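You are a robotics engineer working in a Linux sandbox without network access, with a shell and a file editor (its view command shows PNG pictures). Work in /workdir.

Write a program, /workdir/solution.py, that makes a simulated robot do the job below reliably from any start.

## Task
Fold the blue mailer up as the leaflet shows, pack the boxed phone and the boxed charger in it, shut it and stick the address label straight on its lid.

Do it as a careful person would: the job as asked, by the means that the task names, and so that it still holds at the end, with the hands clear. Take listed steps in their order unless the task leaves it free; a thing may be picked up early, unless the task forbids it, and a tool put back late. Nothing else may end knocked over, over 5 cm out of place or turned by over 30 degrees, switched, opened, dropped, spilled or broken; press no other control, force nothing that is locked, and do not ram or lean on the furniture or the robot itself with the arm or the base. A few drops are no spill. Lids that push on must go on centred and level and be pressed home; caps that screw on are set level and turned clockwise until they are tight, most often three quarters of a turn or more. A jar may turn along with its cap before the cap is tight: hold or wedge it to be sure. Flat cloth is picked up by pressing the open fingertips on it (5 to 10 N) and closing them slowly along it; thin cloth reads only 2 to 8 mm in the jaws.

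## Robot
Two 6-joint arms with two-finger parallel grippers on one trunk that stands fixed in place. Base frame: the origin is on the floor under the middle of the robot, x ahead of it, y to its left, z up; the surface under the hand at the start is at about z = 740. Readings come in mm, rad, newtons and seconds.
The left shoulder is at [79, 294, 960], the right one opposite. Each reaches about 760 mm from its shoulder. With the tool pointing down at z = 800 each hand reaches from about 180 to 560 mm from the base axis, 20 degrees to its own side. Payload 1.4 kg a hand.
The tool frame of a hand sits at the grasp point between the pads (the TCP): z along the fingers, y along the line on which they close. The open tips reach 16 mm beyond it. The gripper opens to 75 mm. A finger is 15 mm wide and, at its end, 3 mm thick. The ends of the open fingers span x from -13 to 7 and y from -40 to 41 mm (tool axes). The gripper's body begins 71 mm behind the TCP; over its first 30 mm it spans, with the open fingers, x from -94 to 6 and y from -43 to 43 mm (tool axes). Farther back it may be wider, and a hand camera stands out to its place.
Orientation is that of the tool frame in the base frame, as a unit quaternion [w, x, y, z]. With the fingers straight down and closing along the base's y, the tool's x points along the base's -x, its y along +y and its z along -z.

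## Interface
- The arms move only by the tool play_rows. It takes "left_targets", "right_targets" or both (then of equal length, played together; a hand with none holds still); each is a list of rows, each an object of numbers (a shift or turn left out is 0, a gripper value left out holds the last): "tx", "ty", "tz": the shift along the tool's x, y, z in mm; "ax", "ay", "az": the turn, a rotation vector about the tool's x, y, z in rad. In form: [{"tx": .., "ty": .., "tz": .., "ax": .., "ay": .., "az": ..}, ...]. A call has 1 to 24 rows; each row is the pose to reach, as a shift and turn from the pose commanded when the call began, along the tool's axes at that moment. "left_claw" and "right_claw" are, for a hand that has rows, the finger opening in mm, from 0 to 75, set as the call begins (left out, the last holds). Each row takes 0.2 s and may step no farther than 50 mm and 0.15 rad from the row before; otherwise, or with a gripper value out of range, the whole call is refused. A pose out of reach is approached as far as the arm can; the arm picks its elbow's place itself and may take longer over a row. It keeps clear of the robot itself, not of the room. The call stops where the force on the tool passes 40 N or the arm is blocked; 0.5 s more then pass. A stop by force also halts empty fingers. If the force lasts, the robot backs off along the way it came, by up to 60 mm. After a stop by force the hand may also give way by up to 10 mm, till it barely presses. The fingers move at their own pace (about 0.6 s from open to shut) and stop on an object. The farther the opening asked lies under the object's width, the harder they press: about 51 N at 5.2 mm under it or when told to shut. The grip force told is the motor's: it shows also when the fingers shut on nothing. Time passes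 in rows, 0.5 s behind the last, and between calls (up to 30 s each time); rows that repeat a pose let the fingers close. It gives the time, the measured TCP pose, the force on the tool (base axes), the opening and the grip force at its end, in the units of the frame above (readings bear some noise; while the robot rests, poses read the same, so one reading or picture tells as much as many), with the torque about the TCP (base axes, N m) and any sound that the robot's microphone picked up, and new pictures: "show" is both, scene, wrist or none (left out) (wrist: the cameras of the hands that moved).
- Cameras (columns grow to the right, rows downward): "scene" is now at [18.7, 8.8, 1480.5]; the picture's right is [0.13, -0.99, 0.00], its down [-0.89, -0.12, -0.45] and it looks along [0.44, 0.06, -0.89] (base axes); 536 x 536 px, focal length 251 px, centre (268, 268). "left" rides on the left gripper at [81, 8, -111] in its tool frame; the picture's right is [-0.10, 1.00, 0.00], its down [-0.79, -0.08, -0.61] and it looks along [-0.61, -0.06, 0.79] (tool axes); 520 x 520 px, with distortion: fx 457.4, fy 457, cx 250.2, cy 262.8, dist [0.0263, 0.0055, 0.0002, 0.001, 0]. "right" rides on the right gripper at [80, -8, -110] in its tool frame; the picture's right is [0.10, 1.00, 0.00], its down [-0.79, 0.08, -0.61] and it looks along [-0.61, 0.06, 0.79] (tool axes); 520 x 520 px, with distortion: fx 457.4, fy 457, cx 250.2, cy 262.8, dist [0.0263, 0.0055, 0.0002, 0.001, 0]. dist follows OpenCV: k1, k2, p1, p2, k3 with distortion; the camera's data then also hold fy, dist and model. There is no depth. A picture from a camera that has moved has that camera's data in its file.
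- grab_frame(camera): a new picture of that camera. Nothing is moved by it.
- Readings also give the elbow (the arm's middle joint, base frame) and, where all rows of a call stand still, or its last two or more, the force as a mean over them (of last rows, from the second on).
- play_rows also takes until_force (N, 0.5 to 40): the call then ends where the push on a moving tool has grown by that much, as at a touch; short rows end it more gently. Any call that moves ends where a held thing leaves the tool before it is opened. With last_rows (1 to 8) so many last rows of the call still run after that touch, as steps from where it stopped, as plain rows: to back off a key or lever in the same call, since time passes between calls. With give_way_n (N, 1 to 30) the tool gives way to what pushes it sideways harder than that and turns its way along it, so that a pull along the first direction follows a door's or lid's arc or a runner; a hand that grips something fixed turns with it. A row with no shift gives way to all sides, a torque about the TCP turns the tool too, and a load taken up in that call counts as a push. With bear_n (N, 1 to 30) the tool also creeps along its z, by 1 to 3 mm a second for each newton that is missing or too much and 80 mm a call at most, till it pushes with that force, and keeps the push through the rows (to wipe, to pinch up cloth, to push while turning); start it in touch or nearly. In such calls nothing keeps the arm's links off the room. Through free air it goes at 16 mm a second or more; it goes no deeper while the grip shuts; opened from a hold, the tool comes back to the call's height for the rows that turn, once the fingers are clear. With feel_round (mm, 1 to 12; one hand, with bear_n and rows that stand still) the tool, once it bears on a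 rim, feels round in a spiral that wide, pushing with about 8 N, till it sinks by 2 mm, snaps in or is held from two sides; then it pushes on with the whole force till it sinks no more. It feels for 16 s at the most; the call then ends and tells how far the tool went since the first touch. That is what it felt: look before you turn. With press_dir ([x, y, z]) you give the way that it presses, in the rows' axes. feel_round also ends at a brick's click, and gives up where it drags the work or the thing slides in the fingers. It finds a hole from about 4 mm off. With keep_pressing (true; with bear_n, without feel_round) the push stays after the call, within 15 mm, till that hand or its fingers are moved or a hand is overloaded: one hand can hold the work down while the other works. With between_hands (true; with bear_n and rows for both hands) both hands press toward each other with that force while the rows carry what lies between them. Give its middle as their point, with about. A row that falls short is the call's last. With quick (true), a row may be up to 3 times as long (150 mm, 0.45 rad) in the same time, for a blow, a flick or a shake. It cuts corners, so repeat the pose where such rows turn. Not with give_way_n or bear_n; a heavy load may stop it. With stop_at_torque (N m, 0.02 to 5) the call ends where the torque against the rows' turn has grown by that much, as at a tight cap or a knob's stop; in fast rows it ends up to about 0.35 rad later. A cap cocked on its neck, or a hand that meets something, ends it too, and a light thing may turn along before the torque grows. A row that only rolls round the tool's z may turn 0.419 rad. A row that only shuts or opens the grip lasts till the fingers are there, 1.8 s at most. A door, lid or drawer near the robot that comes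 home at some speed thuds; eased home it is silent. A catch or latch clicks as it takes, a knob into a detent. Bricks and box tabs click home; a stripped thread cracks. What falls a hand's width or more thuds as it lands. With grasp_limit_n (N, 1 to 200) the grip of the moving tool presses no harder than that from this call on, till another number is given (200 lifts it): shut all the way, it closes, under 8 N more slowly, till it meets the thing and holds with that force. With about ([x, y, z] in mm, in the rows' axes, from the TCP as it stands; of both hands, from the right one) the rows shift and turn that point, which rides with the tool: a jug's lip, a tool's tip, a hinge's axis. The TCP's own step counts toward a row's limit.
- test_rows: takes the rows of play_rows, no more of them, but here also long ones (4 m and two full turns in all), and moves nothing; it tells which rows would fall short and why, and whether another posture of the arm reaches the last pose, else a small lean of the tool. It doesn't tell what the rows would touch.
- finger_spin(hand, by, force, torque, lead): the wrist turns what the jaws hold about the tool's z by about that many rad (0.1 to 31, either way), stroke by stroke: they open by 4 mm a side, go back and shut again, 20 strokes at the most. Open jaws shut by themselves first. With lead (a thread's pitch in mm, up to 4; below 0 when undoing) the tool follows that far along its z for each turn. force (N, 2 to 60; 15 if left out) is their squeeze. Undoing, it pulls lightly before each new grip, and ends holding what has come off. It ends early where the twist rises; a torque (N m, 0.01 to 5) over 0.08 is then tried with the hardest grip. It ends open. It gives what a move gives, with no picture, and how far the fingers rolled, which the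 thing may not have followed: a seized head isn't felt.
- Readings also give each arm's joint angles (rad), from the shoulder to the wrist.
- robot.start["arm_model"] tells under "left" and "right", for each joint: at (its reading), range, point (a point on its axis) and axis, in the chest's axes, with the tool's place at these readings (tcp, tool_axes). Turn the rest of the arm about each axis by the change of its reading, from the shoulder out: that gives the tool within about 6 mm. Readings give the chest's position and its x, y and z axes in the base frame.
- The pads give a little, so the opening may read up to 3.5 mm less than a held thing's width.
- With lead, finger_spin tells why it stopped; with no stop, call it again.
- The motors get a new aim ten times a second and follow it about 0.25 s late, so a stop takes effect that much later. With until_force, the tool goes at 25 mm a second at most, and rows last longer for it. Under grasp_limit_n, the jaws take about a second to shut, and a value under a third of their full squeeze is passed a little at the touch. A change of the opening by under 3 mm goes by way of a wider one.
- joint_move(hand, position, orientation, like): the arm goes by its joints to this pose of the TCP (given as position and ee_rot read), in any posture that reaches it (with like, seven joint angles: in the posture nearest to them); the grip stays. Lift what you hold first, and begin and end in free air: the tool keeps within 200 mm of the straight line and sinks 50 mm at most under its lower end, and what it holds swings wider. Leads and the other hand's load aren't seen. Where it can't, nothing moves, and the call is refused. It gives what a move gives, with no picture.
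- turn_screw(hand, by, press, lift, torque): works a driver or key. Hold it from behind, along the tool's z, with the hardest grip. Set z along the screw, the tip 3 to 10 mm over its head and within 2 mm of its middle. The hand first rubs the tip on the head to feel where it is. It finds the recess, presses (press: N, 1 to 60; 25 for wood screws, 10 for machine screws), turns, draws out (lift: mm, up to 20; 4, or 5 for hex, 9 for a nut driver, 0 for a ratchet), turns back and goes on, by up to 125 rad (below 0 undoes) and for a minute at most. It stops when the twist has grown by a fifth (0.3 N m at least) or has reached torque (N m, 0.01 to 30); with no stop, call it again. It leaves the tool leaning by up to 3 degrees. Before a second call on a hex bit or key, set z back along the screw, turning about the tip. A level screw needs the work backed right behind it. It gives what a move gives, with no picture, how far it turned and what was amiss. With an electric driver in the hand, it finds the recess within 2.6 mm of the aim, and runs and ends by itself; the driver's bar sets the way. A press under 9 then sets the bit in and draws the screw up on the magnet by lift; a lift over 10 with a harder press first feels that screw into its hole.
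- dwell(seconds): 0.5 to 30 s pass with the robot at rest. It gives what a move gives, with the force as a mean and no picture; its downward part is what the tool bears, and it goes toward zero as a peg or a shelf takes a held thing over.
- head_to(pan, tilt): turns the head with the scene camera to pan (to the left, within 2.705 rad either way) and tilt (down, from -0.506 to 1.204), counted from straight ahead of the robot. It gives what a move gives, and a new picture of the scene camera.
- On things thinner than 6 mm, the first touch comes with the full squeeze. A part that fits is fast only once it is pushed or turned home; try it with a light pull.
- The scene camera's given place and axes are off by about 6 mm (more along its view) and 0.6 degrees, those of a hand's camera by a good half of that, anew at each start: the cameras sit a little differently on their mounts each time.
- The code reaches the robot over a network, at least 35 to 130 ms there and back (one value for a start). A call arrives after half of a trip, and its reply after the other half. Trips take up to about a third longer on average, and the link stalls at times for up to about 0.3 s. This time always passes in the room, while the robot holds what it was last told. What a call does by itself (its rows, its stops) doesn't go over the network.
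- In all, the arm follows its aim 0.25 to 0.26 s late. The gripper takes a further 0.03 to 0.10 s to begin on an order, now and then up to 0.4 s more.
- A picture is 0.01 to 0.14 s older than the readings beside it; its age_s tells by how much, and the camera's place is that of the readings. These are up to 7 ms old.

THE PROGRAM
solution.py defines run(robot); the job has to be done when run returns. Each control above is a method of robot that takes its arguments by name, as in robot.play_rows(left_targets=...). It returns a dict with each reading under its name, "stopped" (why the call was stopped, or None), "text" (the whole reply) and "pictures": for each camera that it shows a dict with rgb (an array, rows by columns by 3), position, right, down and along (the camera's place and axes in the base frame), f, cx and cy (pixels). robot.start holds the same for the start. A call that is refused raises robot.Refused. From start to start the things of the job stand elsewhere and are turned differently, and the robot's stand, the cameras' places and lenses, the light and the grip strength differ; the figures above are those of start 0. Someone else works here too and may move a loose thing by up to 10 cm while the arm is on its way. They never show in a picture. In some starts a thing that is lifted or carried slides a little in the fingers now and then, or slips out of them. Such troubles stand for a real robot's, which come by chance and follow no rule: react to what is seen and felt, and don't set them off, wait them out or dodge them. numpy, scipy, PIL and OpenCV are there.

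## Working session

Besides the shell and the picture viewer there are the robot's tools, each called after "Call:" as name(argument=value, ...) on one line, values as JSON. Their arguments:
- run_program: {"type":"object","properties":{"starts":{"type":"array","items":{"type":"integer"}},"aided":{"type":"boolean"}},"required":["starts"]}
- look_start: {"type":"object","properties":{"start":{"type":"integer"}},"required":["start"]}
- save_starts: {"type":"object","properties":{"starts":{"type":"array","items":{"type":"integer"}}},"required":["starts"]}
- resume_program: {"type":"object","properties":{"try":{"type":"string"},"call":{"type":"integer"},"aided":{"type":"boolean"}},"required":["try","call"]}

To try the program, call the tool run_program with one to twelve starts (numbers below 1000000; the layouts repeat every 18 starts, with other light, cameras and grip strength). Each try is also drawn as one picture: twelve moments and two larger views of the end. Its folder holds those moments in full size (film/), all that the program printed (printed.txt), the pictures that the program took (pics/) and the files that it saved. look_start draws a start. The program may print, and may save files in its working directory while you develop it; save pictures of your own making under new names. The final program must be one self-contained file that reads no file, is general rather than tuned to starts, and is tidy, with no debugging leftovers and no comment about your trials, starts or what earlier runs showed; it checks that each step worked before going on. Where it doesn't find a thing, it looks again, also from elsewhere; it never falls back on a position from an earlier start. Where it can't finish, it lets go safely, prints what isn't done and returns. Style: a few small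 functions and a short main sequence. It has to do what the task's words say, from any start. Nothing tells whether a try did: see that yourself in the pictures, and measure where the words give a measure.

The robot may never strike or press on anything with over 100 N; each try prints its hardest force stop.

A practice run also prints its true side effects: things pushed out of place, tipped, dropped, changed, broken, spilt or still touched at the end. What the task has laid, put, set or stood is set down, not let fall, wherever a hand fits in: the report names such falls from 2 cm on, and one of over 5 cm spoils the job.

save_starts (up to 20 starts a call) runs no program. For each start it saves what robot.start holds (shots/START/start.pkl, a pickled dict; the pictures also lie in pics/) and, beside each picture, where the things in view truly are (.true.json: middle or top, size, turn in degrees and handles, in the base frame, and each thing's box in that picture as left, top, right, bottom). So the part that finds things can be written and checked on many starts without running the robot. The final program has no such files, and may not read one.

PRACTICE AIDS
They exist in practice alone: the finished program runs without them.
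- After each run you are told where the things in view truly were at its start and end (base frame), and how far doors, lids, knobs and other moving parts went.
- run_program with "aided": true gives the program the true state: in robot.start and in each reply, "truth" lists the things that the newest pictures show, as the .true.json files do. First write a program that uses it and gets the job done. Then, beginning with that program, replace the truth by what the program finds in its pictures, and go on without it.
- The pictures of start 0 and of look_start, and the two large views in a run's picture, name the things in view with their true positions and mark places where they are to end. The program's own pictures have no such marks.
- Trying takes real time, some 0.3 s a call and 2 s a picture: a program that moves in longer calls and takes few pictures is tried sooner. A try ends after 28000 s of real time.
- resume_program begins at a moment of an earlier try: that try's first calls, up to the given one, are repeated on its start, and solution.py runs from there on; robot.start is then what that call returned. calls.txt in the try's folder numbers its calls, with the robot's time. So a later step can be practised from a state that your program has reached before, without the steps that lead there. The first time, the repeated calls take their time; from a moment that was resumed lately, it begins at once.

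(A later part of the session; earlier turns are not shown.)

```bash
cd /workdir; cat src/p3_see.py
```

```text
# ---------------------------------------------------------------- pictures

def camera_frame(picture):
    axes = np.transpose([picture['right'], picture['down'], picture['along']])
    return frame(Rotation.from_matrix(axes).as_matrix(), picture['position'])


def project(picture, points):
    """The pixels of points that are given in the camera's frame."""
    flat = points[..., :2] / np.maximum(points[..., 2:], 1)
    r2 = np.minimum((flat ** 2).sum(-1, keepdims=True), 4)
    k1, k2, p1, p2, k3 = picture.get('dist', np.zeros(5))
    bent = flat * (1 + r2 * (k1 + r2 * (k2 + r2 * k3)) + 2 * flat @ [[p2], [p1]]) + r2 * [p2, p1]
    return bent * [picture['f'], picture.get('fy', picture['f'])] + [picture['cx'], picture['cy']]


def sample(image, pixels):
    return cv2.remap(image, pixels.astype(np.float32), None, cv2.INTER_LINEAR)


def hues(rgb):
    """How blue and how green each pixel is, whatever its brightness."""
    red, green, blue = np.moveaxis(np.log(rgb + 3), -1, 0)
    return blue - red, green - (blue + red) / 2


def table_tint(picture):
    """The hues that the table has in this camera."""
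    grid = np.stack(np.meshgrid(np.arange(150, 700, 8), np.arange(-450, 450, 8), TABLE), -1)[:, :, 0]
    blue, green = hues(sample(picture['rgb'].astype(np.float32), project(picture, apply(inv(camera_frame(picture)), grid))))
    tan = (np.abs(blue + .6) < .25) & (np.abs(green - .07) < .12)
    return (np.median(blue[tan]), np.median(green[tan])) if tan.sum() > 50 else (-.58, .07)


def outline_points():
    """Points round both faces of every panel: the panel, the point, its outward normal, and whose crease it lies on (or 0)."""
    rows = []
    for k, (name, (*_, outline)) in enumerate(PANELS.items()):
        for a, b in zip(outline, np.roll(outline, -1, 0)):
            length = np.linalg.norm(b - a)
            crease = sum(j for j, (other, (parent, point, way, _)) in enumerate(PANELS.items())
                         if name in (other, parent) and np.abs((np.array([a, b]) - point[:2]) @ way[:2]).max() < .1)
            count = round(length / 6)
            rows += [(k, np.r_[a + (b - a) * (i + .5) / count, z], np.r_[a[1] - b[1], b[0] - a[0], 0] / length, crease)
                     for i in range(count) for z in (0, 3)]
    return map(np.array, zip(*rows))


EDGE_PANEL, EDGE_POINT, EDGE_NORMAL, EDGE_CREASE = outline_points()


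def panel_frames(angles):
    return np.array(list(folded(angles).values()))


def carried(frames, points):
    return np.einsum('nij,nj->ni', frames[:, :3, :3], points) + frames[:, :3, 3]


def visible_edges(frames, angles, eye):
    """Which outline points an eye sees, the way in which the blue ends at each, and how plain that edge should be."""
    back = np.linalg.inv(frames)
    eyes = back[:, :3, :3] @ eye + back[:, :3, 3]
    sight = eyes[EDGE_PANEL] - EDGE_POINT
    sight /= np.linalg.norm(sight, axis=1, keepdims=True)
    face, free = Z * np.sign(EDGE_POINT[:, 2:] - 1.5), EDGE_CREASE == 0
    facing, cut = (sight * face).sum(1) > .2, free & ((sight * EDGE_NORMAL).sum(1) > .4)
    bent = np.r_[90, [angles[name] for name in list(PANELS)[1:]]][EDGE_CREASE] > 25
    seen = np.flatnonzero(bent & (facing | cut))
    local = back[:, :3, :3] @ carried(frames[EDGE_PANEL[seen]], EDGE_POINT[seen]).T + back[:, :3, 3:]
    t = (1.5 - local[:, 2]) / (eyes[:, 2:] - local[:, 2] + 1e-9)
    hit = (local + t[:, None] * (eyes[:, :, None] - local))[:, :2]
    crossed = ((hit > BOUNDS[:, 0, :2, None] - 1) & (hit < BOUNDS[:, 1, :2, None] + 1)).all(1)
    crossed[EDGE_PANEL[seen], np.arange(len(seen))] = False
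    hidden, backed = (crossed & (t > .008) & (t < 1)).any(0), (crossed & (t < .008)).any(0)
    plain = np.where(facing[seen], cut[seen] | free[seen] & ~backed, backed)
    return seen[~hidden], np.where(facing[:, None], EDGE_NORMAL, -face)[seen][~hidden], .1 + .9 * plain[~hidden]


class View:
    """A new picture, sorted by colour, with what it takes to tell where its camera truly was."""

    def __init__(self, cell, name):
        self.name, self.picture = name, cell.robot.grab_frame(camera=name)['pictures'][name]
        self.given, start = camera_frame(self.picture), cell.robot.start
        if name in SIDE:
            self.mount = inv(read_tool(start, name)) @ camera_frame(start['pictures'][name])
            self.q, self.way = ik(name, self.given @ inv(self.mount)), cell.arms[name].way
        self.camera = self.placed(cell.arms[name].error if name in SIDE else cell.scene_error)
        self.sort(*table_tint(start['pictures'][name]))

    def placed(self, error):
        if self.name in SIDE:
            return true_tool(self.name, self.q, self.way, error) @ twist(error[-6:]) @ self.mount
        return self.given @ twist(error)

    def sort(self, table_blue, table_green):
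        rgb = cv2.GaussianBlur(self.picture['rgb'].astype(np.float32), (0, 0), .7)
        blue, green = hues(rgb)
        blue, green, light = blue - table_blue, green - table_green, rgb.mean(-1)
        self.table = np.float32((np.abs(blue) < .2) & (np.abs(green) < .1))
        self.card, self.green, self.orange = np.float32([blue > .85, (green > .11) & (blue < .9), blue < -.4])
        grey = (blue > .25) & (blue < .85) & (green < .11)
        self.white = np.float32(grey & (light > np.percentile(light[self.table > 0], 60) if self.table.any() else 0))
        dark = cv2.morphologyEx(np.float32(grey) - self.white, cv2.MORPH_OPEN, np.ones((4, 4)))
        self.arm = cv2.dilate(dark, np.ones((5, 5)))
        excess = rgb[..., 2] - rgb[..., 0] * np.exp(table_blue + .55)
        self.blue = np.float32(np.maximum(excess, excess / 5))

    def plan(self, image, T, count, grain):
        """An image laid out on the x-y plane of frame T, count points either way from its origin."""
        grid = np.stack([*np.mgrid[-count:count + 1, -count:count + 1][::-1] * grain, np.zeros((2 * count + 1,) * 2)], -1)
        return sample(image, project(self.picture, apply(inv(self.camera) @ T, grid)))

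    def match(self, image, solids, guess, reach, turns, grain):
        """The pose near guess at which some convex solids best cover what is positive in an image, and how well (up to 1)."""
        eye, rim = apply(inv(guess), self.camera[:3, 3]), int(np.ceil(8 / grain))
        shadows = [[(eye + (points - eye) * eye[2] / (eye[2] - points[:, 2:]))[:, :2] / grain
                    for points in (solid @ turn(Z, yaw).T for solid in solids)] for yaw in turns]
        half, steps = int(max(np.abs(np.vstack(shadow)).max() for shadow in shadows)) + rim + 1, int(reach / grain)
        plan, best = self.plan(image, guess, half + steps, grain), []
        for yaw, shadow in zip(turns, shadows):
            shape = np.zeros((2 * half + 1,) * 2, np.float32)
            for points in shadow:
                cv2.fillConvexPoly(shape, cv2.convexHull(np.int32((points + half) * 16)), 1, shift=4)
            shape = 2 * shape - cv2.dilate(shape, np.ones((2 * rim + 1,) * 2))
            _, score, _, spot = cv2.minMaxLoc(cv2.matchTemplate(plan, shape / np.abs(shape).sum(), cv2.TM_CCORR))
            best.append((guess @ frame(turn(Z, yaw), [*(np.array(spot) - steps) * grain, 0]), score))
        return max(best, key=lambda option: option[1])

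    def cover(self, T, angles):
        """How much more card than table is seen where the mailer would be at T, in units of 200 square mm."""
        shape = np.zeros(self.card.shape, np.uint8)
        for solid in panel_solids(angles):
            cv2.fillPoly(shape, [np.int32(project(self.picture, apply(T, solid)).clip(-2000, 2000) * 16)], 1, shift=4)
        return cv2.mean(self.card - self.table, shape)[0] * cv2.countNonZero(shape) * (T[:3, 3] @ T[:3, 3]) / self.picture['f'] ** 2 / 200

    def reach(self, steps):
        """About so many pixels of the head camera, in those of this one."""
        return steps if self.name == 'scene' else 3 * steps - 2

    def edges(self, T, angles, reach):
        """Seek the card's edges within reach pixels of where they are with the mailer at T, in the camera's frame."""
        frames = panel_frames(angles)
        seen, away, plain = visible_edges(frames, angles, inv(T)[:3, 3])
        spot, outward, onward = (project(self.picture, carried((T @ frames)[EDGE_PANEL[seen]], EDGE_POINT[seen] + step))
                                 for step in (NIL, away, np.cross(EDGE_NORMAL[seen], Z)))
        across = (onward - spot)[:, ::-1] * [1, -1]
        across *= np.sign((across * (outward - spot)).sum(1, keepdims=True)) / (np.linalg.norm(across, axis=1, keepdims=True) + 1e-9)
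        keep = np.flatnonzero(((spot > 4) & (spot < len(self.blue) - 5)).all(1))
        if not len(keep):
            return Edges(self, seen[keep], spot[keep], across[keep], 0)
        offsets = np.arange(-reach - 2, reach + 3)
        line = spot[keep, None] + across[keep, None] * offsets[:, None]
        blue, card, arm = (sample(image, line) for image in (self.blue, self.card, self.arm))
        drop = blue[:, :-2] - blue[:, 2:]
        strength = np.maximum(drop, -drop / 2)[:, 1:-1] / (np.maximum(blue[:, :-4], blue[:, 4:]).clip(0) + 10)
        strength *= (card[:, :-4] > .5) & (arm[:, 2:-2] < .5) & (np.abs(drop[:, 1:-1]) >= np.abs([drop[:, :-2], drop[:, 2:]]).max(0))
        rows, peak = np.arange(len(keep)), (strength * (1 - np.abs(offsets[2:-2]) / (2 * reach + 1))).argmax(1)
        before, top, after = (drop[rows, peak + k] for k in range(3))
        offset = peak - reach + np.clip((after - before) / (2 * (2 * top - before - after) + 1e-9), -.5, .5)
        found = strength[rows, peak] > .15
        support = plain[keep] @ (np.minimum(strength[rows, peak] / .4, 1) - .45 * (arm[:, reach + 2] < .5))
        pixels = spot[keep] + across[keep] * offset[:, None]
        return Edges(self, seen[keep][found], pixels[found], across[keep][found], support)


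class Edges:
    """Outline points of the mailer, and the lines in one view on which they were found."""

    def __init__(self, view, seen, pixels, across, support):
        self.view, self.panels, self.points = view, EDGE_PANEL[seen], EDGE_POINT[seen]
        self.pixels, self.across, self.support = pixels, across, support

    def misses(self, frames):
        """By how many pixels the points miss their lines, with the panels at these frames before the camera."""
        return ((project(self.view.picture, carried(frames[self.panels], self.points)) - self.pixels) * self.across).sum(1)


def improve(misses, x, spread, weight, scale):
    """One robust Gauss-Newton step on x, which is expected to lie within spread of zero."""
    miss, step = misses(x), np.zeros(len(x))
    slopes = np.array([(misses(x + nudge) - miss) / .01 for nudge in np.diag(.01 * spread)])
    for _ in range(6):
        weighted = slopes * weight / (1 + ((miss + step @ slopes) / scale) ** 2)
        step = -np.linalg.solve(weighted @ slopes.T + np.eye(len(x)), weighted @ miss + x / spread)
    return x + step * spread


# ---------------------------------------------------------------- finding things

CAMERA_SPREAD = np.array([1, 1, 1, .002, .002, .002])


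def panel_solids(angles):
    return [apply(T, np.c_[outline, np.full(len(outline), 2)]) for T, (*_, outline) in zip(folded(angles).values(), PANELS.values())]


def match_mailer(view, angles, guess, reach, turns):
    return view.match(view.card - view.table, panel_solids(angles), guess, reach, turns, 4)


def match_thing(view, thing, guess, reach, turns, grain):
    image = {'phone': view.green + view.white / 2 - view.table - view.card,
             'charger': view.white + view.orange - view.green - view.table - view.card,
             'label': 2 * cv2.morphologyEx(view.white, cv2.MORPH_CLOSE, np.ones((3, 3))) - 1}[thing.name]
    corners = np.array([[x, y, z] for x in (-.5, .5) for y in (-.5, .5) for z in (0, 1)]) * thing.size
    return view.match(image, [corners], guess, reach, turns, grain)


def find_thing(view, thing, guess, reach, turned):
    """The pose of a good or the label within reach of a guess, and how well it fits."""
    pose, _ = match_thing(view, thing, guess, reach, range(-turned, turned + 1, 10), 4)
    pose, _ = match_thing(view, thing, pose, 12, range(-12, 13, 3), 2)
    return match_thing(view, thing, pose, 4, range(-3, 4), 1 if view.name == 'scene' else .5)


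def find_closely(cell, thing, hand):
    """Find a thing anew with a hand's camera; returns how far it lies from where it was thought to be."""
    pose, score = find_thing(View(cell, hand), thing, thing.pose, 130, 40)
    if score < .4:
        raise Trouble(f'the {thing.name} is not where it was')
    moved, thing.pose = gap(pose, thing.pose) @ [1, 60], pose
    return moved


def find_room(cell, view):
    """Measure the table's corner, its front edge and the foot of the leaflet that stands across the corner."""
    middle = on_table(*cell.mailer.pose[:2, 3])
    plan = view.plan(view.table + view.card, middle, 130, 5) > .5
    plan = cv2.morphologyEx(cv2.morphologyEx(np.uint8(plan), cv2.MORPH_CLOSE, np.ones((3, 3))), cv2.MORPH_OPEN, np.ones((7, 7)))
    parts = cv2.connectedComponents(plan)[1]
    y, x = (np.array(np.nonzero(parts == parts[130, 130])) - 130) * 5 + middle[1::-1, 3:]
    left, right = np.percentile(x + y, 99.8), np.percentile(x - y, 99.8)
    cell.corner, cell.front = ((left + right) / 2, (left - right) / 2), np.percentile(x, 1)
    cell.leaflet = np.median([x[np.abs(y - cell.corner[1] - side) < 10].max() for side in range(-100, 101, 20)])


def guesses(cell, name):
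    """The angles to try for a panel in doubt; the three of a side wall go together, and the lid with its flap."""
    if name[0] == 'outer':
        return [{name: outer, ('top', name[1]): top, ('inner', name[1]): inner} for outer in range(0, 91, 6)
                for top, inner in ((0, 0), (0, 20), (0, 40), (20, 45), (40, 55), (45, 75))]
    if name == 'lid':
        return [{name: lid, 'tuck': tuck} for lid in range(0, 93, 7) for tuck in (30, 50, 70, 88, 105)]
    return [{name: angle} for angle in (range(82, 93, 3) if cell.seated and name in ENDS else range(-15, 125, 5))]


def track(cell, views, doubt=()):
    """The mailer's pose and angles that fit the views best; the angles in doubt are sought over their whole range."""
    def refine(start, angles, reaches):
        def state(x):
            pose = start @ frame(turn(Z, x[2]), [*x[:2], 0])
            cameras = [inv(view.camera @ twist(nudge)) @ pose for view, nudge in zip(views, x[len(own):].reshape(-1, 6))]
            return pose, {name: angle + change for (name, angle), change in zip(angles.items(), x[3:])}, cameras

        def misses(x):
            _, now, cameras = state(x)
            frames = panel_frames(now)
            return np.concatenate([found.misses(T @ frames) for found, T in zip(edges, cameras)])

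        own = [10, 10, 3] + [.01 if name in fixed else 10 if name in doubt else 3 if angle else .01 for name, angle in angles.items()]
        spread = np.r_[own, np.tile(CAMERA_SPREAD, len(views))]
        x = 0 * spread
        for reach in reaches:
            _, now, cameras = state(x)
            edges = [view.edges(T, now, view.reach(reach)) for view, T in zip(views, cameras)]
            x = improve(misses, x, spread, .3, reach / 2)
        return state(x)

    def likeness(cameras, angles):
        return sum(view.edges(T, angles, view.reach(2)).support + view.cover(T, angles) for view, T in zip(views, cameras))

    def fit(start):
        pose, angles, cameras = refine(start, cell.angles, (4, 3))
        for name in angles:
            if name in doubt and name not in fixed + ['tuck'] * ('lid' in doubt):
                angles.update(max(guesses(cell, name), key=lambda guess: likeness(cameras, {**angles, **guess})))
        pose, angles, cameras = refine(pose, angles, (3, 2, 2))
        return likeness(cameras, angles) - 15 * (gap(pose, cell.mailer.pose)[0] > 8), pose, angles

    fixed = [(name, side) for name in SEATED for side in cell.seated]
    starts = [cell.mailer.pose, match_mailer(views[0], cell.angles, cell.mailer.pose, 120, range(-40, 41, 4))[0]]
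    _, pose, angles = max(map(fit, starts[:1 + (gap(*starts) @ [1, 100] > 8)]), key=lambda option: option[0])
    return pose, {name: round(angle, 1) for name, angle in angles.items()}


def stand_by(cell, hand):
    """Take a hand to where its camera sees the mailer from the side, out of the other hand's way."""
    s, target, space = SIDE[hand], cell.mailer.pose[:3, 3] + [15, 0, 45], Space(cell, hand, 75)
    options = sorted(((yaw, to_x, to_y, far) for yaw in (-95, -80, -65, -45, -20, 10) for to_x in (0, -15, -30) for to_y in (22, 10, -5)
                      for far in (420, 360, 300)), key=lambda option: np.abs(np.subtract(option, (-95, 0, 22, 420))) @ [1, 1, 2, 1])
    poses = (aim_camera(hand, target, tilt(yaw * s, to_x, to_y * s), far) for yaw, to_x, to_y, far in options)
    T = next((T for T in poses if space.ease([T]) > 8), cell.arms[hand].goal)
    if gap(T, cell.arms[hand].goal)[0] > 15 or cell.arms[hand].width < 70:
        travel(cell, hand, T, 75)


def look(cell, doubt=()):
    """Find the mailer and its angles anew, with the head's camera and those of the free hands."""
    free = [hand for hand in SIDE if not cell.held or hand != cell.held[0]]
    for hand in sorted(free, key=lambda hand: cell.arms[hand].goal[2, 3]):
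        stand_by(cell, hand)
    cell.mailer.pose, cell.angles = track(cell, [View(cell, name) for name in ['scene', *free]], doubt)


def approach(hand, T, jaws):
    """Go to a pose near a thing, and make sure that nobody has moved the thing meanwhile."""
    cell, before = hand.cell, hand.thing.pose
    hand.travel(T, jaws)
    if hand.thing is cell.mailer and not cell.held:
        pose = track(cell, [View(cell, 'scene'), View(cell, hand.name)])[0]
        if gap(pose, before) @ [1, 100] > 10:
            cell.mailer.pose = pose
            raise Trouble('the mailer has moved')


# ---------------------------------------------------------------- calibration

def calibration_poses(cell, hand, count=10):
    """Poses of a hand over the working place, as unlike as can be, from which its camera sees much of the flat blank."""
    start, s, chance = cell.robot.start, SIDE[hand], np.random.default_rng(0)
    mount, space = inv(read_tool(start, hand)) @ camera_frame(start['pictures'][hand]), Space(cell, hand, 75)
    outline, good = apply(cell.mailer.pose, EDGE_POINT[EDGE_CREASE == 0][::2]), []
    for yaw, to_x, to_y, x, y, z in chance.uniform([-100, -30, -15, -100, -100, 70], [100, 20, 45, 100, 200, 190], (700, 6)):
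        T = at(apply(cell.place, [x, y * s, z]), tilt(yaw * s, to_x, to_y * s))
        u, v = project(start['pictures'][hand], apply(inv(T @ mount), outline)).T
        shown = ((np.abs(u - 260) < np.where(v < 190, 240, 90)) & (v > 20) & (v < 390)).sum()
        if shown > 50 and margin(hand, T) > .15 and space.room(ik(hand, T)).min() > 20:
            good.append((shown, T))
    poses = [T for _, T in sorted(good, key=lambda option: -option[0])[:max(40, len(good) // 2)]]
    joints, chosen = np.array([ik(hand, T) for T in poses]) * [2, 2, 2, 1.5, 1.5, 1], [0]
    while len(chosen) < count:
        chosen.append(cdist(joints, joints[chosen]).min(1).argmax())
    return sorted((poses[k] for k in chosen), key=lambda T: ik(hand, T)[5])


def settle_view(view, T, reaches):
    """Move one view's camera until the flat blank's outline fits; returns the edges and their median miss."""
    flat, x = dict.fromkeys(PANELS, 0), np.zeros(6)
    frames = panel_frames(flat)
    for reach in reaches:
        edges = view.edges(twist(x) @ T, flat, reach)
        x = improve(lambda x: edges.misses(twist(x) @ T @ frames), x, 20 * CAMERA_SPREAD, .2, max(1, reach / 4))
    return edges, np.median(np.abs(np.r_[edges.misses(twist(x) @ T @ frames), 9]))


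def calibrate(cell, views):
    """Fit the arms' errors, the head camera's and the blank's pose to views of the flat blank."""
    def state(x):
        errors = dict(zip(('left', 'right', 'scene', 'blank'), np.split(x, np.cumsum([len(ERROR_SPREAD)] * 2 + [6]))))
        errors.update({hand: errors[hand] + ERROR_MEAN for hand in SIDE})
        return errors, start @ frame(turn(Z, x[-1]), [*x[-3:-1], 0])

    def misses(x):
        errors, pose = state(x)
        return np.concatenate([found.misses(inv(found.view.placed(errors[found.view.name])) @ pose @ frames) for found in edges])

    start, frames = cell.mailer.pose, panel_frames({})
    spread = np.r_[ERROR_SPREAD, ERROR_SPREAD, 4, 4, 6, .008, .008, .008, 10, 10, 2] + 1e-9
    x = 0 * spread
    fits = [settle_view(view, inv(view.camera) @ match_mailer(view, {}, start, 60, range(-9, 10, 3))[0],
                        (3, 2, 2) if view.name == 'scene' else (20, 12, 8, 5, 3)) for view in views]
    for scales in ((30, 6, 2), (1.5, 1)):
        edges = [found for found, miss in fits if miss < .6 and len(found.pixels) > 30]
        weight = np.concatenate([np.full(len(found.pixels), (30 if found.view.name == 'scene' else 8) / len(found.pixels)) for found in edges])
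        for scale in scales:
            x = improve(misses, x, spread, weight, scale)
        errors, pose = state(x)
        fits = [settle_view(view, inv(view.placed(errors[view.name])) @ pose, (2, 2) if view.name == 'scene' else (6, 3, 3)) for view in views]
    cell.mailer.pose, cell.scene_error = pose, errors['scene']
    for hand, arm in cell.arms.items():
        arm.error = errors[hand]
        arm.goal = true_tool(hand, arm.goal_q, arm.way, arm.error)
    return np.median(np.abs(misses(x))), len(edges)
```

```bash
cd /workdir; cat dev/h.py dev/build.py dev/sub.py dev/ov2.sh dev/sl.sh dev/dry.py; ls dev runs | tr '\n' ' '; nproc
```

```text
# ---- dev harness (options set above: UNTIL, RESUME, TRUTH, ...)
import sys, os, pickle, time, traceback, copy
np.set_printoptions(precision=1, suppress=True, linewidth=250)
OPT = lambda k, d=None: globals().get(k, d)
LOG = open('log.txt', 'w', buffering=1)
def log(*a): print(*a, file=LOG)
AB = {'front wall':'F','back wall':'B','lid':'Lid','tuck flap':'Tk','left front ear':'lfe','right front ear':'rfe','left back ear':'lbe','right back ear':'rbe','left outer wall':'lo','left wall top':'lt','left inner wall':'li','right outer wall':'ro','right wall top':'rt','right inner wall':'ri','left lid wing':'lw','right lid wing':'rw'}
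KEY = {'front wall':'front','back wall':'back','lid':'lid','tuck flap':'tuck',**{f'{h} {a}':(b,s) for h,s in SIDE.items() for a,b in (('front ear','front ear'),('back ear','back ear'),('outer wall','outer'),('wall top','top'),('inner wall','inner'),('lid wing','wing'))}}
SHORT = {KEY[k]: v for k, v in AB.items()}
def show(A): return ' '.join(f'{SHORT[k]}={v:.0f}' for k, v in A.items() if abs(v) > 1.5)
class Spy:
    def __init__(s, robot):
        s.r, s.n, s.start, s.Refused, s.T, s.fresh, s.cell, s.clock = robot, 0, robot.start, robot.Refused, {}, {}, None, 0
        s.note(robot.start)
    def note(s, r):
        s.fresh = {t['name']: t for t in r.get('truth', [])}; s.T.update(s.fresh); s.clock = r.get('clock', s.clock)
    def __getattr__(s, name):
        def f(**kw):
            try: r = getattr(s.r, name)(**kw)
            except s.Refused as e: s.n += 1; log('   REFUSED', s.n, name, e); raise
            s.n += 1; s.note(r); s.last = r
            extra = [l for l in r['text'].split('\n') if not l.startswith(('left_', 'right_', 'chest', 'head', 'clock', 'taken', 'stops so')) and 'joints allow' not in l]
            if extra: log('   !', s.n, extra)
            return r
        return f
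    def angles(s): return {KEY[n[12:]]: t['now'] for n, t in s.T.items() if n[12:] in KEY and n.startswith('blue')}
    def pose(s):
        m = s.T.get('blue mailer')
        if not m: return None
        P, Q = [(0, 0)], [m['centre'][:2]]
        for n, p in (('front wall', (-51.6, 0)), ('back wall', (51.6, 0)), ('left outer wall', (0, 93.2)), ('right outer wall', (0, -93.2))):
            if 'blue mailer ' + n in s.fresh: P.append(p); Q.append(s.fresh['blue mailer ' + n]['pivot'][:2])
        P, Q = np.array(P, float), np.array(Q, float); a = m['yaw'] + 90; H = (P - P.mean(0)).T @ (Q - Q.mean(0))
        if len(P) > 3: a = np.degrees(np.arctan2(H[0, 1] - H[1, 0], H[0, 0] + H[1, 1]))
        return on_table(*(Q.mean(0) - turn(Z, a)[:2, :2] @ P.mean(0)), a)
    def state(s):
        M = s.pose()
        return '' if M is None else f"M[{M[0,3]:.0f} {M[1,3]:.0f} {heading(M):.1f}]" + (f" t{s.T['blue mailer']['tilt']:.0f}" if s.T['blue mailer']['tilt'] > .5 else '') + ' ' + show(s.angles())
def caller():
    names = [f.name + ':' + str(f.lineno) for f in traceback.extract_stack() if f.name not in ('move', 'play', 'go', 'logged', '_move', 'caller', '<lambda>', 'traced') and f.filename == __file__]
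    return '/'.join(n.split(':')[0] for n in names[-2:-1]) + '/' + names[-1]
_move = Rig.move
def logged(cell, paths, **kw):
    try: _move(cell, paths, **kw)
    finally:
      for hand in paths:
        a = cell.arms[hand]; dump('servo.pkl', (cell.robot.n, hand, caller(), a.goal_q, a.q, ik(hand, a.aim), a.way, a.wrench, kw, cell.robot.last[hand + '_contact_force']))
        M = inv(cell.mailer.pose); p, g = apply(M @ a.pose, 16 * Z), apply(M @ a.goal, 16 * Z)
        log(f'{cell.robot.n:3d} {caller():28s} {hand[0]} {p} e{p-g} w{a.width:.0f} g{a.grip:.0f} r{np.linalg.norm(cell.robot.last[hand+"_contact_force"]):.0f} |', cell.robot.state())
        if OPT('FILM') and any(k in caller() for k in FILM): cell.robot.grab_frame(camera='scene'); cell.robot.grab_frame(camera=hand)
Rig.move = logged
def dump(name, data):
    with open(name, 'ab') as f: pickle.dump(data, f)
def bare(view):
    v = copy.copy(view); v.__dict__ = {k: x for k, x in view.__dict__.items() if k in ('name', 'picture', 'given', 'mount', 'q', 'way', 'camera', 'tint')}
    return v.__dict__
def pose_err(P, M): return f'[{P[0,3]-M[0,3]:.1f} {P[1,3]-M[1,3]:.1f} {heading(P)-heading(M):.1f}]'
_track = track
def track(cell, views, doubt=()):
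    t = time.process_time(); rob = cell.robot; pose, A = _track(cell, views, doubt); TA, TM = rob.angles(), rob.pose()
    dump('looks.pkl', dict(n=rob.n, views=[bare(v) for v in views], pose=cell.mailer.pose, angles=dict(cell.angles), doubt=list(doubt), TA=TA, TM=TM, T=rob.T, held=cell.held, arms={h: a.shape for h, a in cell.arms.items()}))
    if TM is None: log(f'{rob.n:3d}   TRACK', pose[:2, 3], f'{heading(pose):.1f}', show(A)); return pose, A
    log(f'{rob.n:3d}   TRACK {[v.name[0] for v in views]} err', pose_err(pose, TM), ' '.join(f'{SHORT[k]}:{A[k]:.0f}/{v:.0f}' for k, v in TA.items() if abs(A[k] - v) > 3 or k in doubt), f'({time.process_time()-t:.1f}s)')
    if OPT('TRUTH'):
        A = {**A, **TA}
        if gap(pose, TM) @ [1, 100] > 9 or TRUTH > 1: pose = TM
    return pose, A
_calibrate = calibrate
def calibrate(cell, views):
    t = time.process_time(); dump('cal.pkl', dict(views=[bare(v) for v in views], pose=cell.mailer.pose, TM=cell.robot.pose(), start=cell.robot.start))
    r = _calibrate(cell, views); TM = cell.robot.pose()
    log('    CAL', r, TM is not None and pose_err(cell.mailer.pose, TM), f'({time.process_time()-t:.1f}s)'); return r
def keep(cell, k, what):
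    rob = cell.robot; cell.robot = None
    dump('states.pkl', dict(k=k, what=what, n=rob.n, cell=pickle.dumps(cell.__dict__ | dict(arms={h: a.__dict__ for h, a in cell.arms.items()}, mailer=cell.mailer.__dict__, label=cell.label.__dict__, goods=[g.__dict__ for g in cell.goods])), T=rob.T, start=rob.start if k == 0 or OPT('RESUME') else None))
    cell.robot = rob
def records(path):
    with open(path, 'rb') as f:
        while f.peek(1): yield pickle.load(f)
def restore(rob):
    global RESUME
    if isinstance(RESUME, dict): RESUME = RESUME[int(os.getcwd().split('start')[-1].split('_')[0])]
    all_ = list(records(f'/workdir/runs/{RESUME[0]}/states.pkl')); st = [s for s in all_ if s['n'] == RESUME[1]][-1]
    rob.start, rob.n, rob.T = all_[0]['start'], st['n'], st['T']; cell = Cell(rob); d = pickle.loads(st['cell'])
    for h, a in d.pop('arms').items(): cell.arms[h].__dict__.update(a)
    for t, x in zip([cell.mailer, cell.label, *cell.goods], [d.pop('mailer'), d.pop('label'), *d.pop('goods')]): t.__dict__.update(x)
    cell.__dict__.update(d, robot=rob); return cell, st['k']
class Enough(Exception): pass
_let_go = let_go
def let_go(cell):
    log('   TROUBLE', repr(sys.exc_info()[1])); _let_go(cell)
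def run(robot):
    rob = Spy(robot); t0 = time.time(); what = 'prepare'
    cell, first = restore(rob) if OPT('RESUME') else (Cell(rob), -1)
    try:
        if first < 0: prepare(cell)
        if OPT('experiment'): keep(cell, max(first, 0), 'exp'); log('=== exp', rob.n); experiment(cell); raise Enough
        for k, (what, *task) in enumerate(job(cell)):
            if k < first: continue
            keep(cell, k, what); log(f'=== {k} {what} (call {rob.n}, clock {rob.clock:.0f}, real {time.time()-t0:.0f}, cpu {time.process_time():.0f})', rob.state())
            if k == OPT('UNTIL'): raise Enough
            step(cell, what, *task, **({'tries': TRIES} if OPT('TRIES') else {}))
        what = 'END'
    except Enough: pass
    except Exception as e:
        log(traceback.format_exc()); what += ' FAILED ' + repr(e)
    keep(cell, 99, 'stop'); log('=== stop', what, rob.state()); print(what, rob.n, rob.state())
import sys,glob
def source(): return ''.join(open(f).read() for f in sorted(glob.glob('/workdir/src/p*.py')))
def load():
    if open('/workdir/dev/sol.py').read()==source(): sys.path.insert(0,'/workdir/dev'); import sol; return sol
    import types; m=types.ModuleType('sol'); open('/workdir/dev/sol.py','w').write(source()); sys.path.insert(0,'/workdir/dev'); import sol; return sol
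if __name__=='__main__':
    s=source()
    if len(sys.argv)>1: s+='\n\n'+'\n'.join(sys.argv[2:])+'\n'+''.join(open(f'/workdir/dev/{n}.py').read() for n in sys.argv[1].split(','))
    open('/workdir/solution.py','w').write(s)
def sub(f,a,b):
    f='/workdir/src/'+{1:'p1_arm',2:'p2_world',3:'p3_see',4:'p4_fold',5:'p5_pack',6:'p6_main'}[f]+'.py'
    s=open(f).read(); assert s.count(a)==1,(f,a,s.count(a)); open(f,'w').write(s.replace(a,b))
#!/bin/bash
# ov2.sh RUN [starts]: per step: first call, number of tries (TRACK lines), troubles
R=$1; shift
for d in $(if [ $# -gt 0 ]; then for s in $@; do echo /workdir/runs/${R}_start$s; done; else ls -d /workdir/runs/${R}_start*; fi); do python3 - $d <<'PY'
import sys,re
d=sys.argv[1]; out=[]; last=None
for l in open(d+'/log.txt'):
    m=re.match(r'=== (\d+) .*\(call (\d+), clock (\d+)',l)
    if m: out.append(f'| {m[1]}@{m[2]}')
    elif 'TROUBLE' in l: out.append('T<'+re.sub(r"Trouble|stopped in row \d+ |the |\(readings.*|[()']",'',l.split('TROUBLE')[1].strip())[:44]+'>')
    elif l.startswith('=== stop'): out.append('|| '+re.sub(r'\(.*\)','',l[9:].split(' M[')[0].strip())[:60])
    elif 'TRACK' in l and out and 'approach' not in l: out[-1]+='.'
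    elif 'REFUSED' in l: out.append('REFUSED')
print(d.split('_')[-1],' '.join(out))
PY
done
#!/bin/bash
# sl.sh RUN START FROM_CALL TO_CALL 'angles regex' [drop regex]: compact log of a call range, with only some angles
awk -v a=$3 -v b=$4 '($1+0>=a && $1+0<=b) || ($1=="!" && $2+0>=a && $2+0<=b)' /workdir/runs/$1_start$2/log.txt | grep -v "${6:-/travel:\|/press:\|/lift:}" | python3 -c "
import sys,re
for l in sys.stdin:
    l=re.sub(r' +',' ',l.strip()).replace('[ ','[').replace(' ]',']').replace('step/','')
    l=re.sub(r' (\w+)=-?\d+',lambda m:m.group(0) if re.fullmatch('$5',m.group(1)) else '',l)
    l=re.sub(r'(-?\d+)\.(\d?)(?=[ \]])',lambda m:str(round(float(m.group(0)))),l)
    print(l[:170])"
"""offline dry run of the opening with a perfect robot (no pictures but the start's)"""
import os,glob,build,pickle,json,time,sys; S=build.load(); from sol import *
np.set_printoptions(precision=1,suppress=True,linewidth=200)
class Fake:
    class Refused(Exception): pass
    def __init__(s,k):
        s.start=pickle.load(open(f'/workdir/shots/{k}/start.pkl','rb')); s.k=k; s.T={h:read_tool(s.start,h) for h in SIDE}; s.w=dict.fromkeys(SIDE,75); s.n=s.rows=0
    def reply(s):
        r=dict(text='heard: click',stopped=None); s.n+=1
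        for h in SIDE:
            a=s.cell.arms[h]; T=fk(h,a.goal_q) if s.soft else s.T[h]
            r.update({h+'_position':T[:3,3],h+'_ee_rot':np.roll(Rotation.from_matrix(T[:3,:3]).as_quat(),1),h+'_width':s.w[h],h+'_finger_force':18})
        return r
    def joint_move(s,hand,position,orientation):
        s.T[hand]=frame(Rotation.from_quat(np.roll(orientation,-1)).as_matrix(),position); s.soft=False; return s.reply()
    def play_rows(s,**kw):
        s.soft=True
        for h in SIDE:
            s.w[h]=kw.get(h+'_claw',s.w[h]); s.rows+=len(kw.get(h+'_targets',[]))
        return s.reply()
    def grab_frame(s,camera):
        for f in sorted(glob.glob(f'/workdir/runs/*_start{s.k}/cal.pkl')): return dict(pictures=dict(scene=pickle.load(open(f,'rb'))['views'][0]['picture']))
        try: return pickle.load(open(f'/workdir/runs/076_start{s.k}/survey.pkl','rb'))
        except OSError: return s.start
import traceback
NAMES=['table','plate','pole','wallL','wallR','leaflet','feeder','phone','charger']+list(PANELS)+['other','otherbody']
_move=Rig.move; BAD={}
def move(cell,paths,**kw):
    for h,p in paths.items(): check(cell,h,p,**kw)
    _move(cell,paths,**kw)
def check(cell,hand,path,**kw):
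    fr=[f for f in traceback.extract_stack() if f.name not in('move','check','together','go','<lambda>','<module>')]; trav=fr[-1].name=='travel'
    who=[f for f in fr if f.name not in('travel','press','lift','follow','approach')][-1]; key=f'{who.name}:{who.lineno} {hand[0]}'+(' T' if trav else '')
    sp=Space(cell,hand,kw.get('jaws') or cell.arms[hand].width)
    for T,_ in path:
        m=margin(hand,T); r=sp.room(ik(hand,T)); b=BAD.setdefault(key,{})
        if m<.05: b['reach']=min(b.get('reach',9),round(m,2))
        for n,v,lim in zip(NAMES,r,[-18,-8,-10,-8,-8,-8,-8]+[-9 if trav else -99]*19+[-15,-25]):
            if v<lim: b[n]=min(b.get(n,9),round(v))
Rig.move=move
def look(cell,doubt=()):
    free=[hand for hand in SIDE if not cell.held or hand!=cell.held[0]]
    for hand in sorted(free,key=lambda hand:cell.arms[hand].goal[2,3]): stand_by(cell,hand)
S.look=look; S.calibrate=lambda c,v:None; S.approach=lambda h,T,j:h.travel(T,j); S.find_closely=lambda *a:0
mv=Rig.play
class V:
    def __init__(s,*a): pass
for k in map(int,sys.argv[1:]):
    r=Fake(k); c=r.cell=Cell(r); t=time.time(); BAD.clear(); S.View=View
    scene=survey(c); print('start',k,c.mailer.pose[:2,3],round(heading(c.mailer.pose)),'->',c.place[:2,3],'corner',np.array(c.corner),'front',round(c.front),'leaflet',round(c.leaflet)); S.View=V
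    try:
        learn_arms(c,scene); line_up(c); print('prepared',r.n,r.rows,f'{time.time()-t:.0f}s')
        for what,action,aims,done in __import__('itertools').islice(job(c),int(os.environ.get('N',99))):
            line_up(c)
            if what.startswith('pack'): 
                def play(cell,a,**o):
                    if o.get('right_claw')==0 and o.get('grasp_limit_n')==28: o['right_claw']=GOODS[what.split()[-1]][1]
                    mv(cell,a,**o)
                Rig.play=play; action(); Rig.play=mv
            else:
                action()
                c.angles.update(aims); look(c)
    except Trouble as e: print('TROUBLE',e,traceback.format_exc().splitlines()[-8:-3:2])
    print('calls',r.n,'rows',r.rows,f'{time.time()-t:.0f}s')
    for key,b in BAD.items():
        b={k:v for k,v in b.items() if k in NAMES[1:9]+['reach'] or v<-30}
        if b: print('  ',key,' '.join(f'{k}:{v}' for k,v in b.items()))
dev: __pycache__ box.py build.py cal.pkl clr.py clr2.py ctl.py dry.py earopt.py errm.py exp.py fine.py fitfk.py fits.pkl geo.py grid.py h.py holdopt.py jumps.py kin.py last.sh lay.py lg.sh mkcal.py off.py opt.py ov.sh ov2.sh plan.py pnp.pkl raw.py servo.py sl.sh sol.py srch.py st.py sub.py sweep_back.py t.py t1.py t2.py t3.py t4.py t5.py tcal.py tcal2.py tmpl.py ttrack.py tv.py vis0.py x_lift.py x_probe.py x_pry.py x_side.py  runs: 002_start0 003_start0 003_start3 004_start0 005_start0 006_start0 007_start0 008_start0 009_start0 010_start0 011_start0 012_start0 013_start0 014_start0 015_start0 016_start0 017_start0 018_start0 019_start0 020_start0 021_start0 022_start0 023_start0 024_start0 025_start0 026_start0 027_start0 028_start0 029_start0 030_start0 031_start0 032_start0 033_start0 034_start0 035_start0 036_start0 037_start0 038_start0 039_start0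 040_start0 041_start0 042_start0 043_start0 044_start0 045_start0 046_start0 047_start0 048_start0 049_start0 050_start0 051_start0 052_start0 053_start0 054_start0 055_start0 056_start0 057_start0 058_start0 059_start0 060_start0 061_start0 062_start0 063_start0 064_start0 065_start0 066_start0 067_start0 068_start0 069_start0 070_start0 071_start0 072_start0 073_start0 074_start0 075_start1 075_start15 075_start6 076_start1 076_start15 076_start4 076_start6 076_start8 076_start9 077_start0 077_start4 077_start6 078_start1 078_start12 078_start15 078_start16 078_start5 078_start9 079_start0 080_start0 080_start13 080_start14 080_start3 081_start1 082_start0 082_start10 082_start11 082_start2 082_start7 083_start10 083_start11 083_start2 083_start7 084_start10 085_start10 086_start10 087_start10 088_start10 089_start0 089_start1 089_start13 089_start14 089_start3 089_start5 089_start6 089_start8 2
```

```bash
cd /workdir; bash dev/ov2.sh 089; grep -n "=== [45] " runs/089_start0/log.txt runs/089_start3/log.txt | cut -c1-200
```

```text
start0 | 0@55.... | 1@87.. | 2@112. | 3@128. | 4@141........... || fold the front wall FAILED Trouble
start1 | 0@55............ | 1@164.. | 2@197. | 3@213. | 4@226. | 5@246 T<right hand: force on tool passed its limit a>........... | 6@378.. | 7@403. | 8@421.. | 9@445 T<an arm could not reach>........... T<an arm could not reach>........... T<an arm could not reach> T<, reprsys.exc_info[1]; _let_gocell> || fold the left wall FAILED Trouble
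start13 | 0@55......... || start the front wall FAILED Trouble
start14 | 0@54....... | 1@117. T<right hand: force on tool passed its limit a>... | 2@154. | 3@170. | 4@183. | 5@203....... | 6@284.. | 7@309. | 8@329.. | 9@353. | 10@398.. | 11@472. | 12@494. | 13@515.. | 14@535.. | 15@559... | 16@595.. | 17@670 T<left hand: force on tool passed its limit at>...... || END
start3 | 0@55....... | 1@116.. | 2@141. | 3@157. | 4@169. | 5@189....... | 6@269....... | 7@341. | 8@358.. | 9@382.. | 10@477..... | 11@554. | 12@576. | 13@597.. | 14@617.. T<mailer has moved>... | 15@659.. | 16@682. | 17@723. T<mailer has moved>. T<label is not where it was>. T<label is not where it was>. || stick the label on FAILED Trouble
start5 | 0@56.. T<left hand: force on tool passed its limit at>........ | 1@151.. | 2@186. | 3@202. | 4@215. | 5@235.. | 6@259....... | 7@330. | 8@349.. | 9@377. | 10@443.... || fold the right wall FAILED Trouble
start6 | 0@55....... | 1@109.... | 2@162. | 3@178. | 4@191................. || fold the front wall FAILED Trouble
start8 | 0@55............... | 1@176.. | 2@201. | 3@217. | 4@230...... | 5@328.. | 6@352............ | 7@478. | 8@497..... | 9@543. | 10@605... | 11@726. | 12@751. | 13@770.. | 14@790.. | 15@814.. | 16@838. | 17@878. T<mailer has moved>. T<label is not where it was>. T<label is not where it was>. || stick the label on FAILED Trouble
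runs/089_start0/log.txt:94:=== 4 fold the front wall (call 141, clock 295, real 317, cpu 37) M[376 34 2.5] lbe=-10 F=26 B=63 rbe=-10
runs/089_start3/log.txt:122:=== 4 fold the front wall (call 169, clock 338, real 345, cpu 43) M[367 -9 -0.2] F=28 rbe=-10 B=82 lbe=-10
runs/089_start3/log.txt:140:=== 5 fold the left front ear (call 189, clock 376, real 383, cpu 45) M[378 -9 -3.2] F=80 lfe=-6 rbe=-7 rfe=-6 B=62 Lid=-2 lbe=-7
```

```bash
cd /workdir; bash dev/sl.sh 089 0 141 200 'F|B'; echo; bash dev/sl.sh 089 3 169 190 'F|B'
```

```text
141 TRACK ['s', 'l'] err [0 -2 0] lbe:-0/-10 F:24/26 B:63/63 rbe:-0/-10 (1.1s)
147 fold_front:1068 l [-90 9 15] e[-3 4 5] w34 g16 r8 | M[376 34 3] F=29 B=63
148 fold_front:1070 l [-85 9 32] e[1 4 3] w18 g16 r6 | M[376 34 3] F=49 B=63
149 fold_front:1070 l [-54 9 46] e[-3 4 -2] w2 g46 r9 | M[375 34 3] F=89 B=64
150 fold_front:1071 l [-26 9 37] e[-1 4 -2] w2 g51 r12 | M[375 34 3] F=126 B=52
151 fold_front:1073 l [-19 14 24] e[-4 5 -7] w26 g2 r3 | M[375 34 3] F=124 B=56
152 fold_front:1074 l [-18 14 30] e[-1 0 1] w26 g2 r5 | M[375 34 3] F=127 B=61
153 fold_front:1075 l [-9 20 40] e[-4 1 -4] w26 g1 r5 | M[384 35 1] F=119 B=62
154 fold_front/bear_down:984 l [-8 25 35] e[1 4 -5] w26 g1 r5 | M[384 35 1] F=124 B=62
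155 fold_front/bear_down:984 l [-11 32 21] e[-3 7 -14] w25 g4 r15 | M[384 35 1] F=135 B=62
156 fold_front/bear_down:984 l [-9 33 19] e[2 1 -2] w26 g14 r21 | M[384 35 1] F=138 B=62
157 fold_front/bear_down:984 l [-9 33 18] e[0 0 -1] w26 g14 r26 | M[384 35 1] F=139 B=62
! 158 ['stopped in row 6 (left hand): the held thing left the tool; the commanded pose is now the measured one']
159 fold_front:1077 l [-61 32 84] e[6 -1 -3] w25 g0 r5 | M[399 34 -1] F=64 B=64
162 TRACK ['s', 'l'] err [0 0 0] lbe:-0/-7 F:64/64 B:62/64 rbe:-0/-7 (1.0s)
168 TRACK ['s', 'l'] err [0 0 0] lbe:-0/-7 B:61/64 rbe:-0/-7 (0.5s)
172 TRACK ['s', 'r'] err [-2 -1 0] lbe:-0/-7 B:60/64 rbe:-0/-7 (0.5s)
174 slide_mailer/together:954 l [-4 238 3] e[-4 -2 -3] w0 g40 r8 | M[398 34 -1] F=64 B=64
174 slide_mailer/together:954 r [-3 -242 4] e[-3 -2 -2] w0 g39 r9 | M[398 34 -1] F=64 B=64
175 slide_mailer/together:954 l [5 229 1] e[5 3 1] w0 g39 r8 | M[399 35 -1] F=64 B=64
175 slide_mailer/together:954 r [-3 -227 2] e[-3 -1 2] w0 g39 r3 | M[399 35 -1] F=64 B=64
176 slide_mailer/together:954 l [-15 229 2] e[9 3 2] w0 g40 r7 | M[387 34 1] F=64 B=64
176 slide_mailer/together:954 r [-10 -229 1] e[8 -2 1] w0 g39 r6 | M[387 34 1] F=64 B=64
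177 line_up/slide_mailer:968 l [-29 228 1] e[-5 3 1] w0 g39 r8 | M[380 34 2] F=64 B=64
177 line_up/slide_mailer:968 r [-13 -229 1] e[5 -2 1] w0 g40 r10 | M[380 34 2] F=64 B=64
178 line_up/slide_mailer:968 l [-30 228 1] e[-5 2 1] w0 g39 r6 | M[372 33 0] F=64 B=64
178 line_up/slide_mailer:968 r [-28 -230 1] e[-9 -4 1] w0 g39 r7 | M[372 33 0] F=64 B=64
179 slide_mailer/together:954 l [6 245 25] e[6 1 0] w0 g39 r2 | M[371 33 0] F=64 B=64
179 slide_mailer/together:954 r [-3 -247 23] e[-3 -3 -2] w0 g39 r3 | M[371 33 0] F=64 B=64
187 TRACK ['s', 'l', 'r'] err [0 0 0] lbe:-0/-7 rbe:-0/-7 (0.6s)
190 TRACK ['s', 'r'] err [-2 -1 0] lbe:-0/-7 rbe:-0/-7 (0.5s)

169 TRACK ['s', 'l'] err [2 -1 0] F:27/28 rbe:-0/-10 B:83/82 lbe:-0/-10 (1.1s)
175 fold_front:1068 l [-90 7 19] e[-2 2 6] w30 g17 r9 | M[367 -9 0] F=32 B=82
176 fold_front:1070 l [-83 7 36] e[2 2 7] w15 g23 r11 | M[367 -9 0] F=53 B=82
177 fold_front:1070 l [-54 7 47] e[-2 2 0] w3 g23 r9 | M[367 -9 0] F=89 B=82
178 fold_front:1071 l [-25 7 38] e[0 2 -1] w2 g51 r10 | M[367 -9 0] F=126 B=52
179 fold_front:1073 l [-19 10 24] e[-4 4 -9] w26 g2 r4 | M[368 -9 -1] F=124 B=57
180 fold_front:1074 l [-18 11 29] e[0 1 1] w26 g2 r4 | M[368 -9 -1] F=127 B=60
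181 fold_front:1075 l [-8 18 40] e[-3 -2 -4] w26 g1 r8 | M[378 -9 -3] F=118 B=61
182 fold_front/bear_down:984 l [1 20 34] e[9 2 -6] w26 g1 r7 | M[378 -9 -3] F=132 B=61
183 fold_front/bear_down:984 l [1 21 27] e[0 0 -7] w26 g4 r14 | M[378 -9 -3] F=138 B=61
184 fold_front/bear_down:984 l [2 22 25] e[2 1 -2] w26 g4 r22 | M[378 -9 -3] F=142 B=61
185 fold_front/bear_down:984 l [4 21 22] e[1 0 -2] w26 g5 r25 | M[378 -9 -3] F=145 B=61
186 fold_front:1077 l [-54 20 94] e[0 -1 1] w25 g0 r3 | M[378 -9 -3] F=80 B=62
189 TRACK ['s', 'l'] err [2 -2 0] F:81/80 lfe:-0/-6 rbe:-0/-7 rfe:-0/-6 B:60/62 lbe:-0/-7 (1.1s)
```

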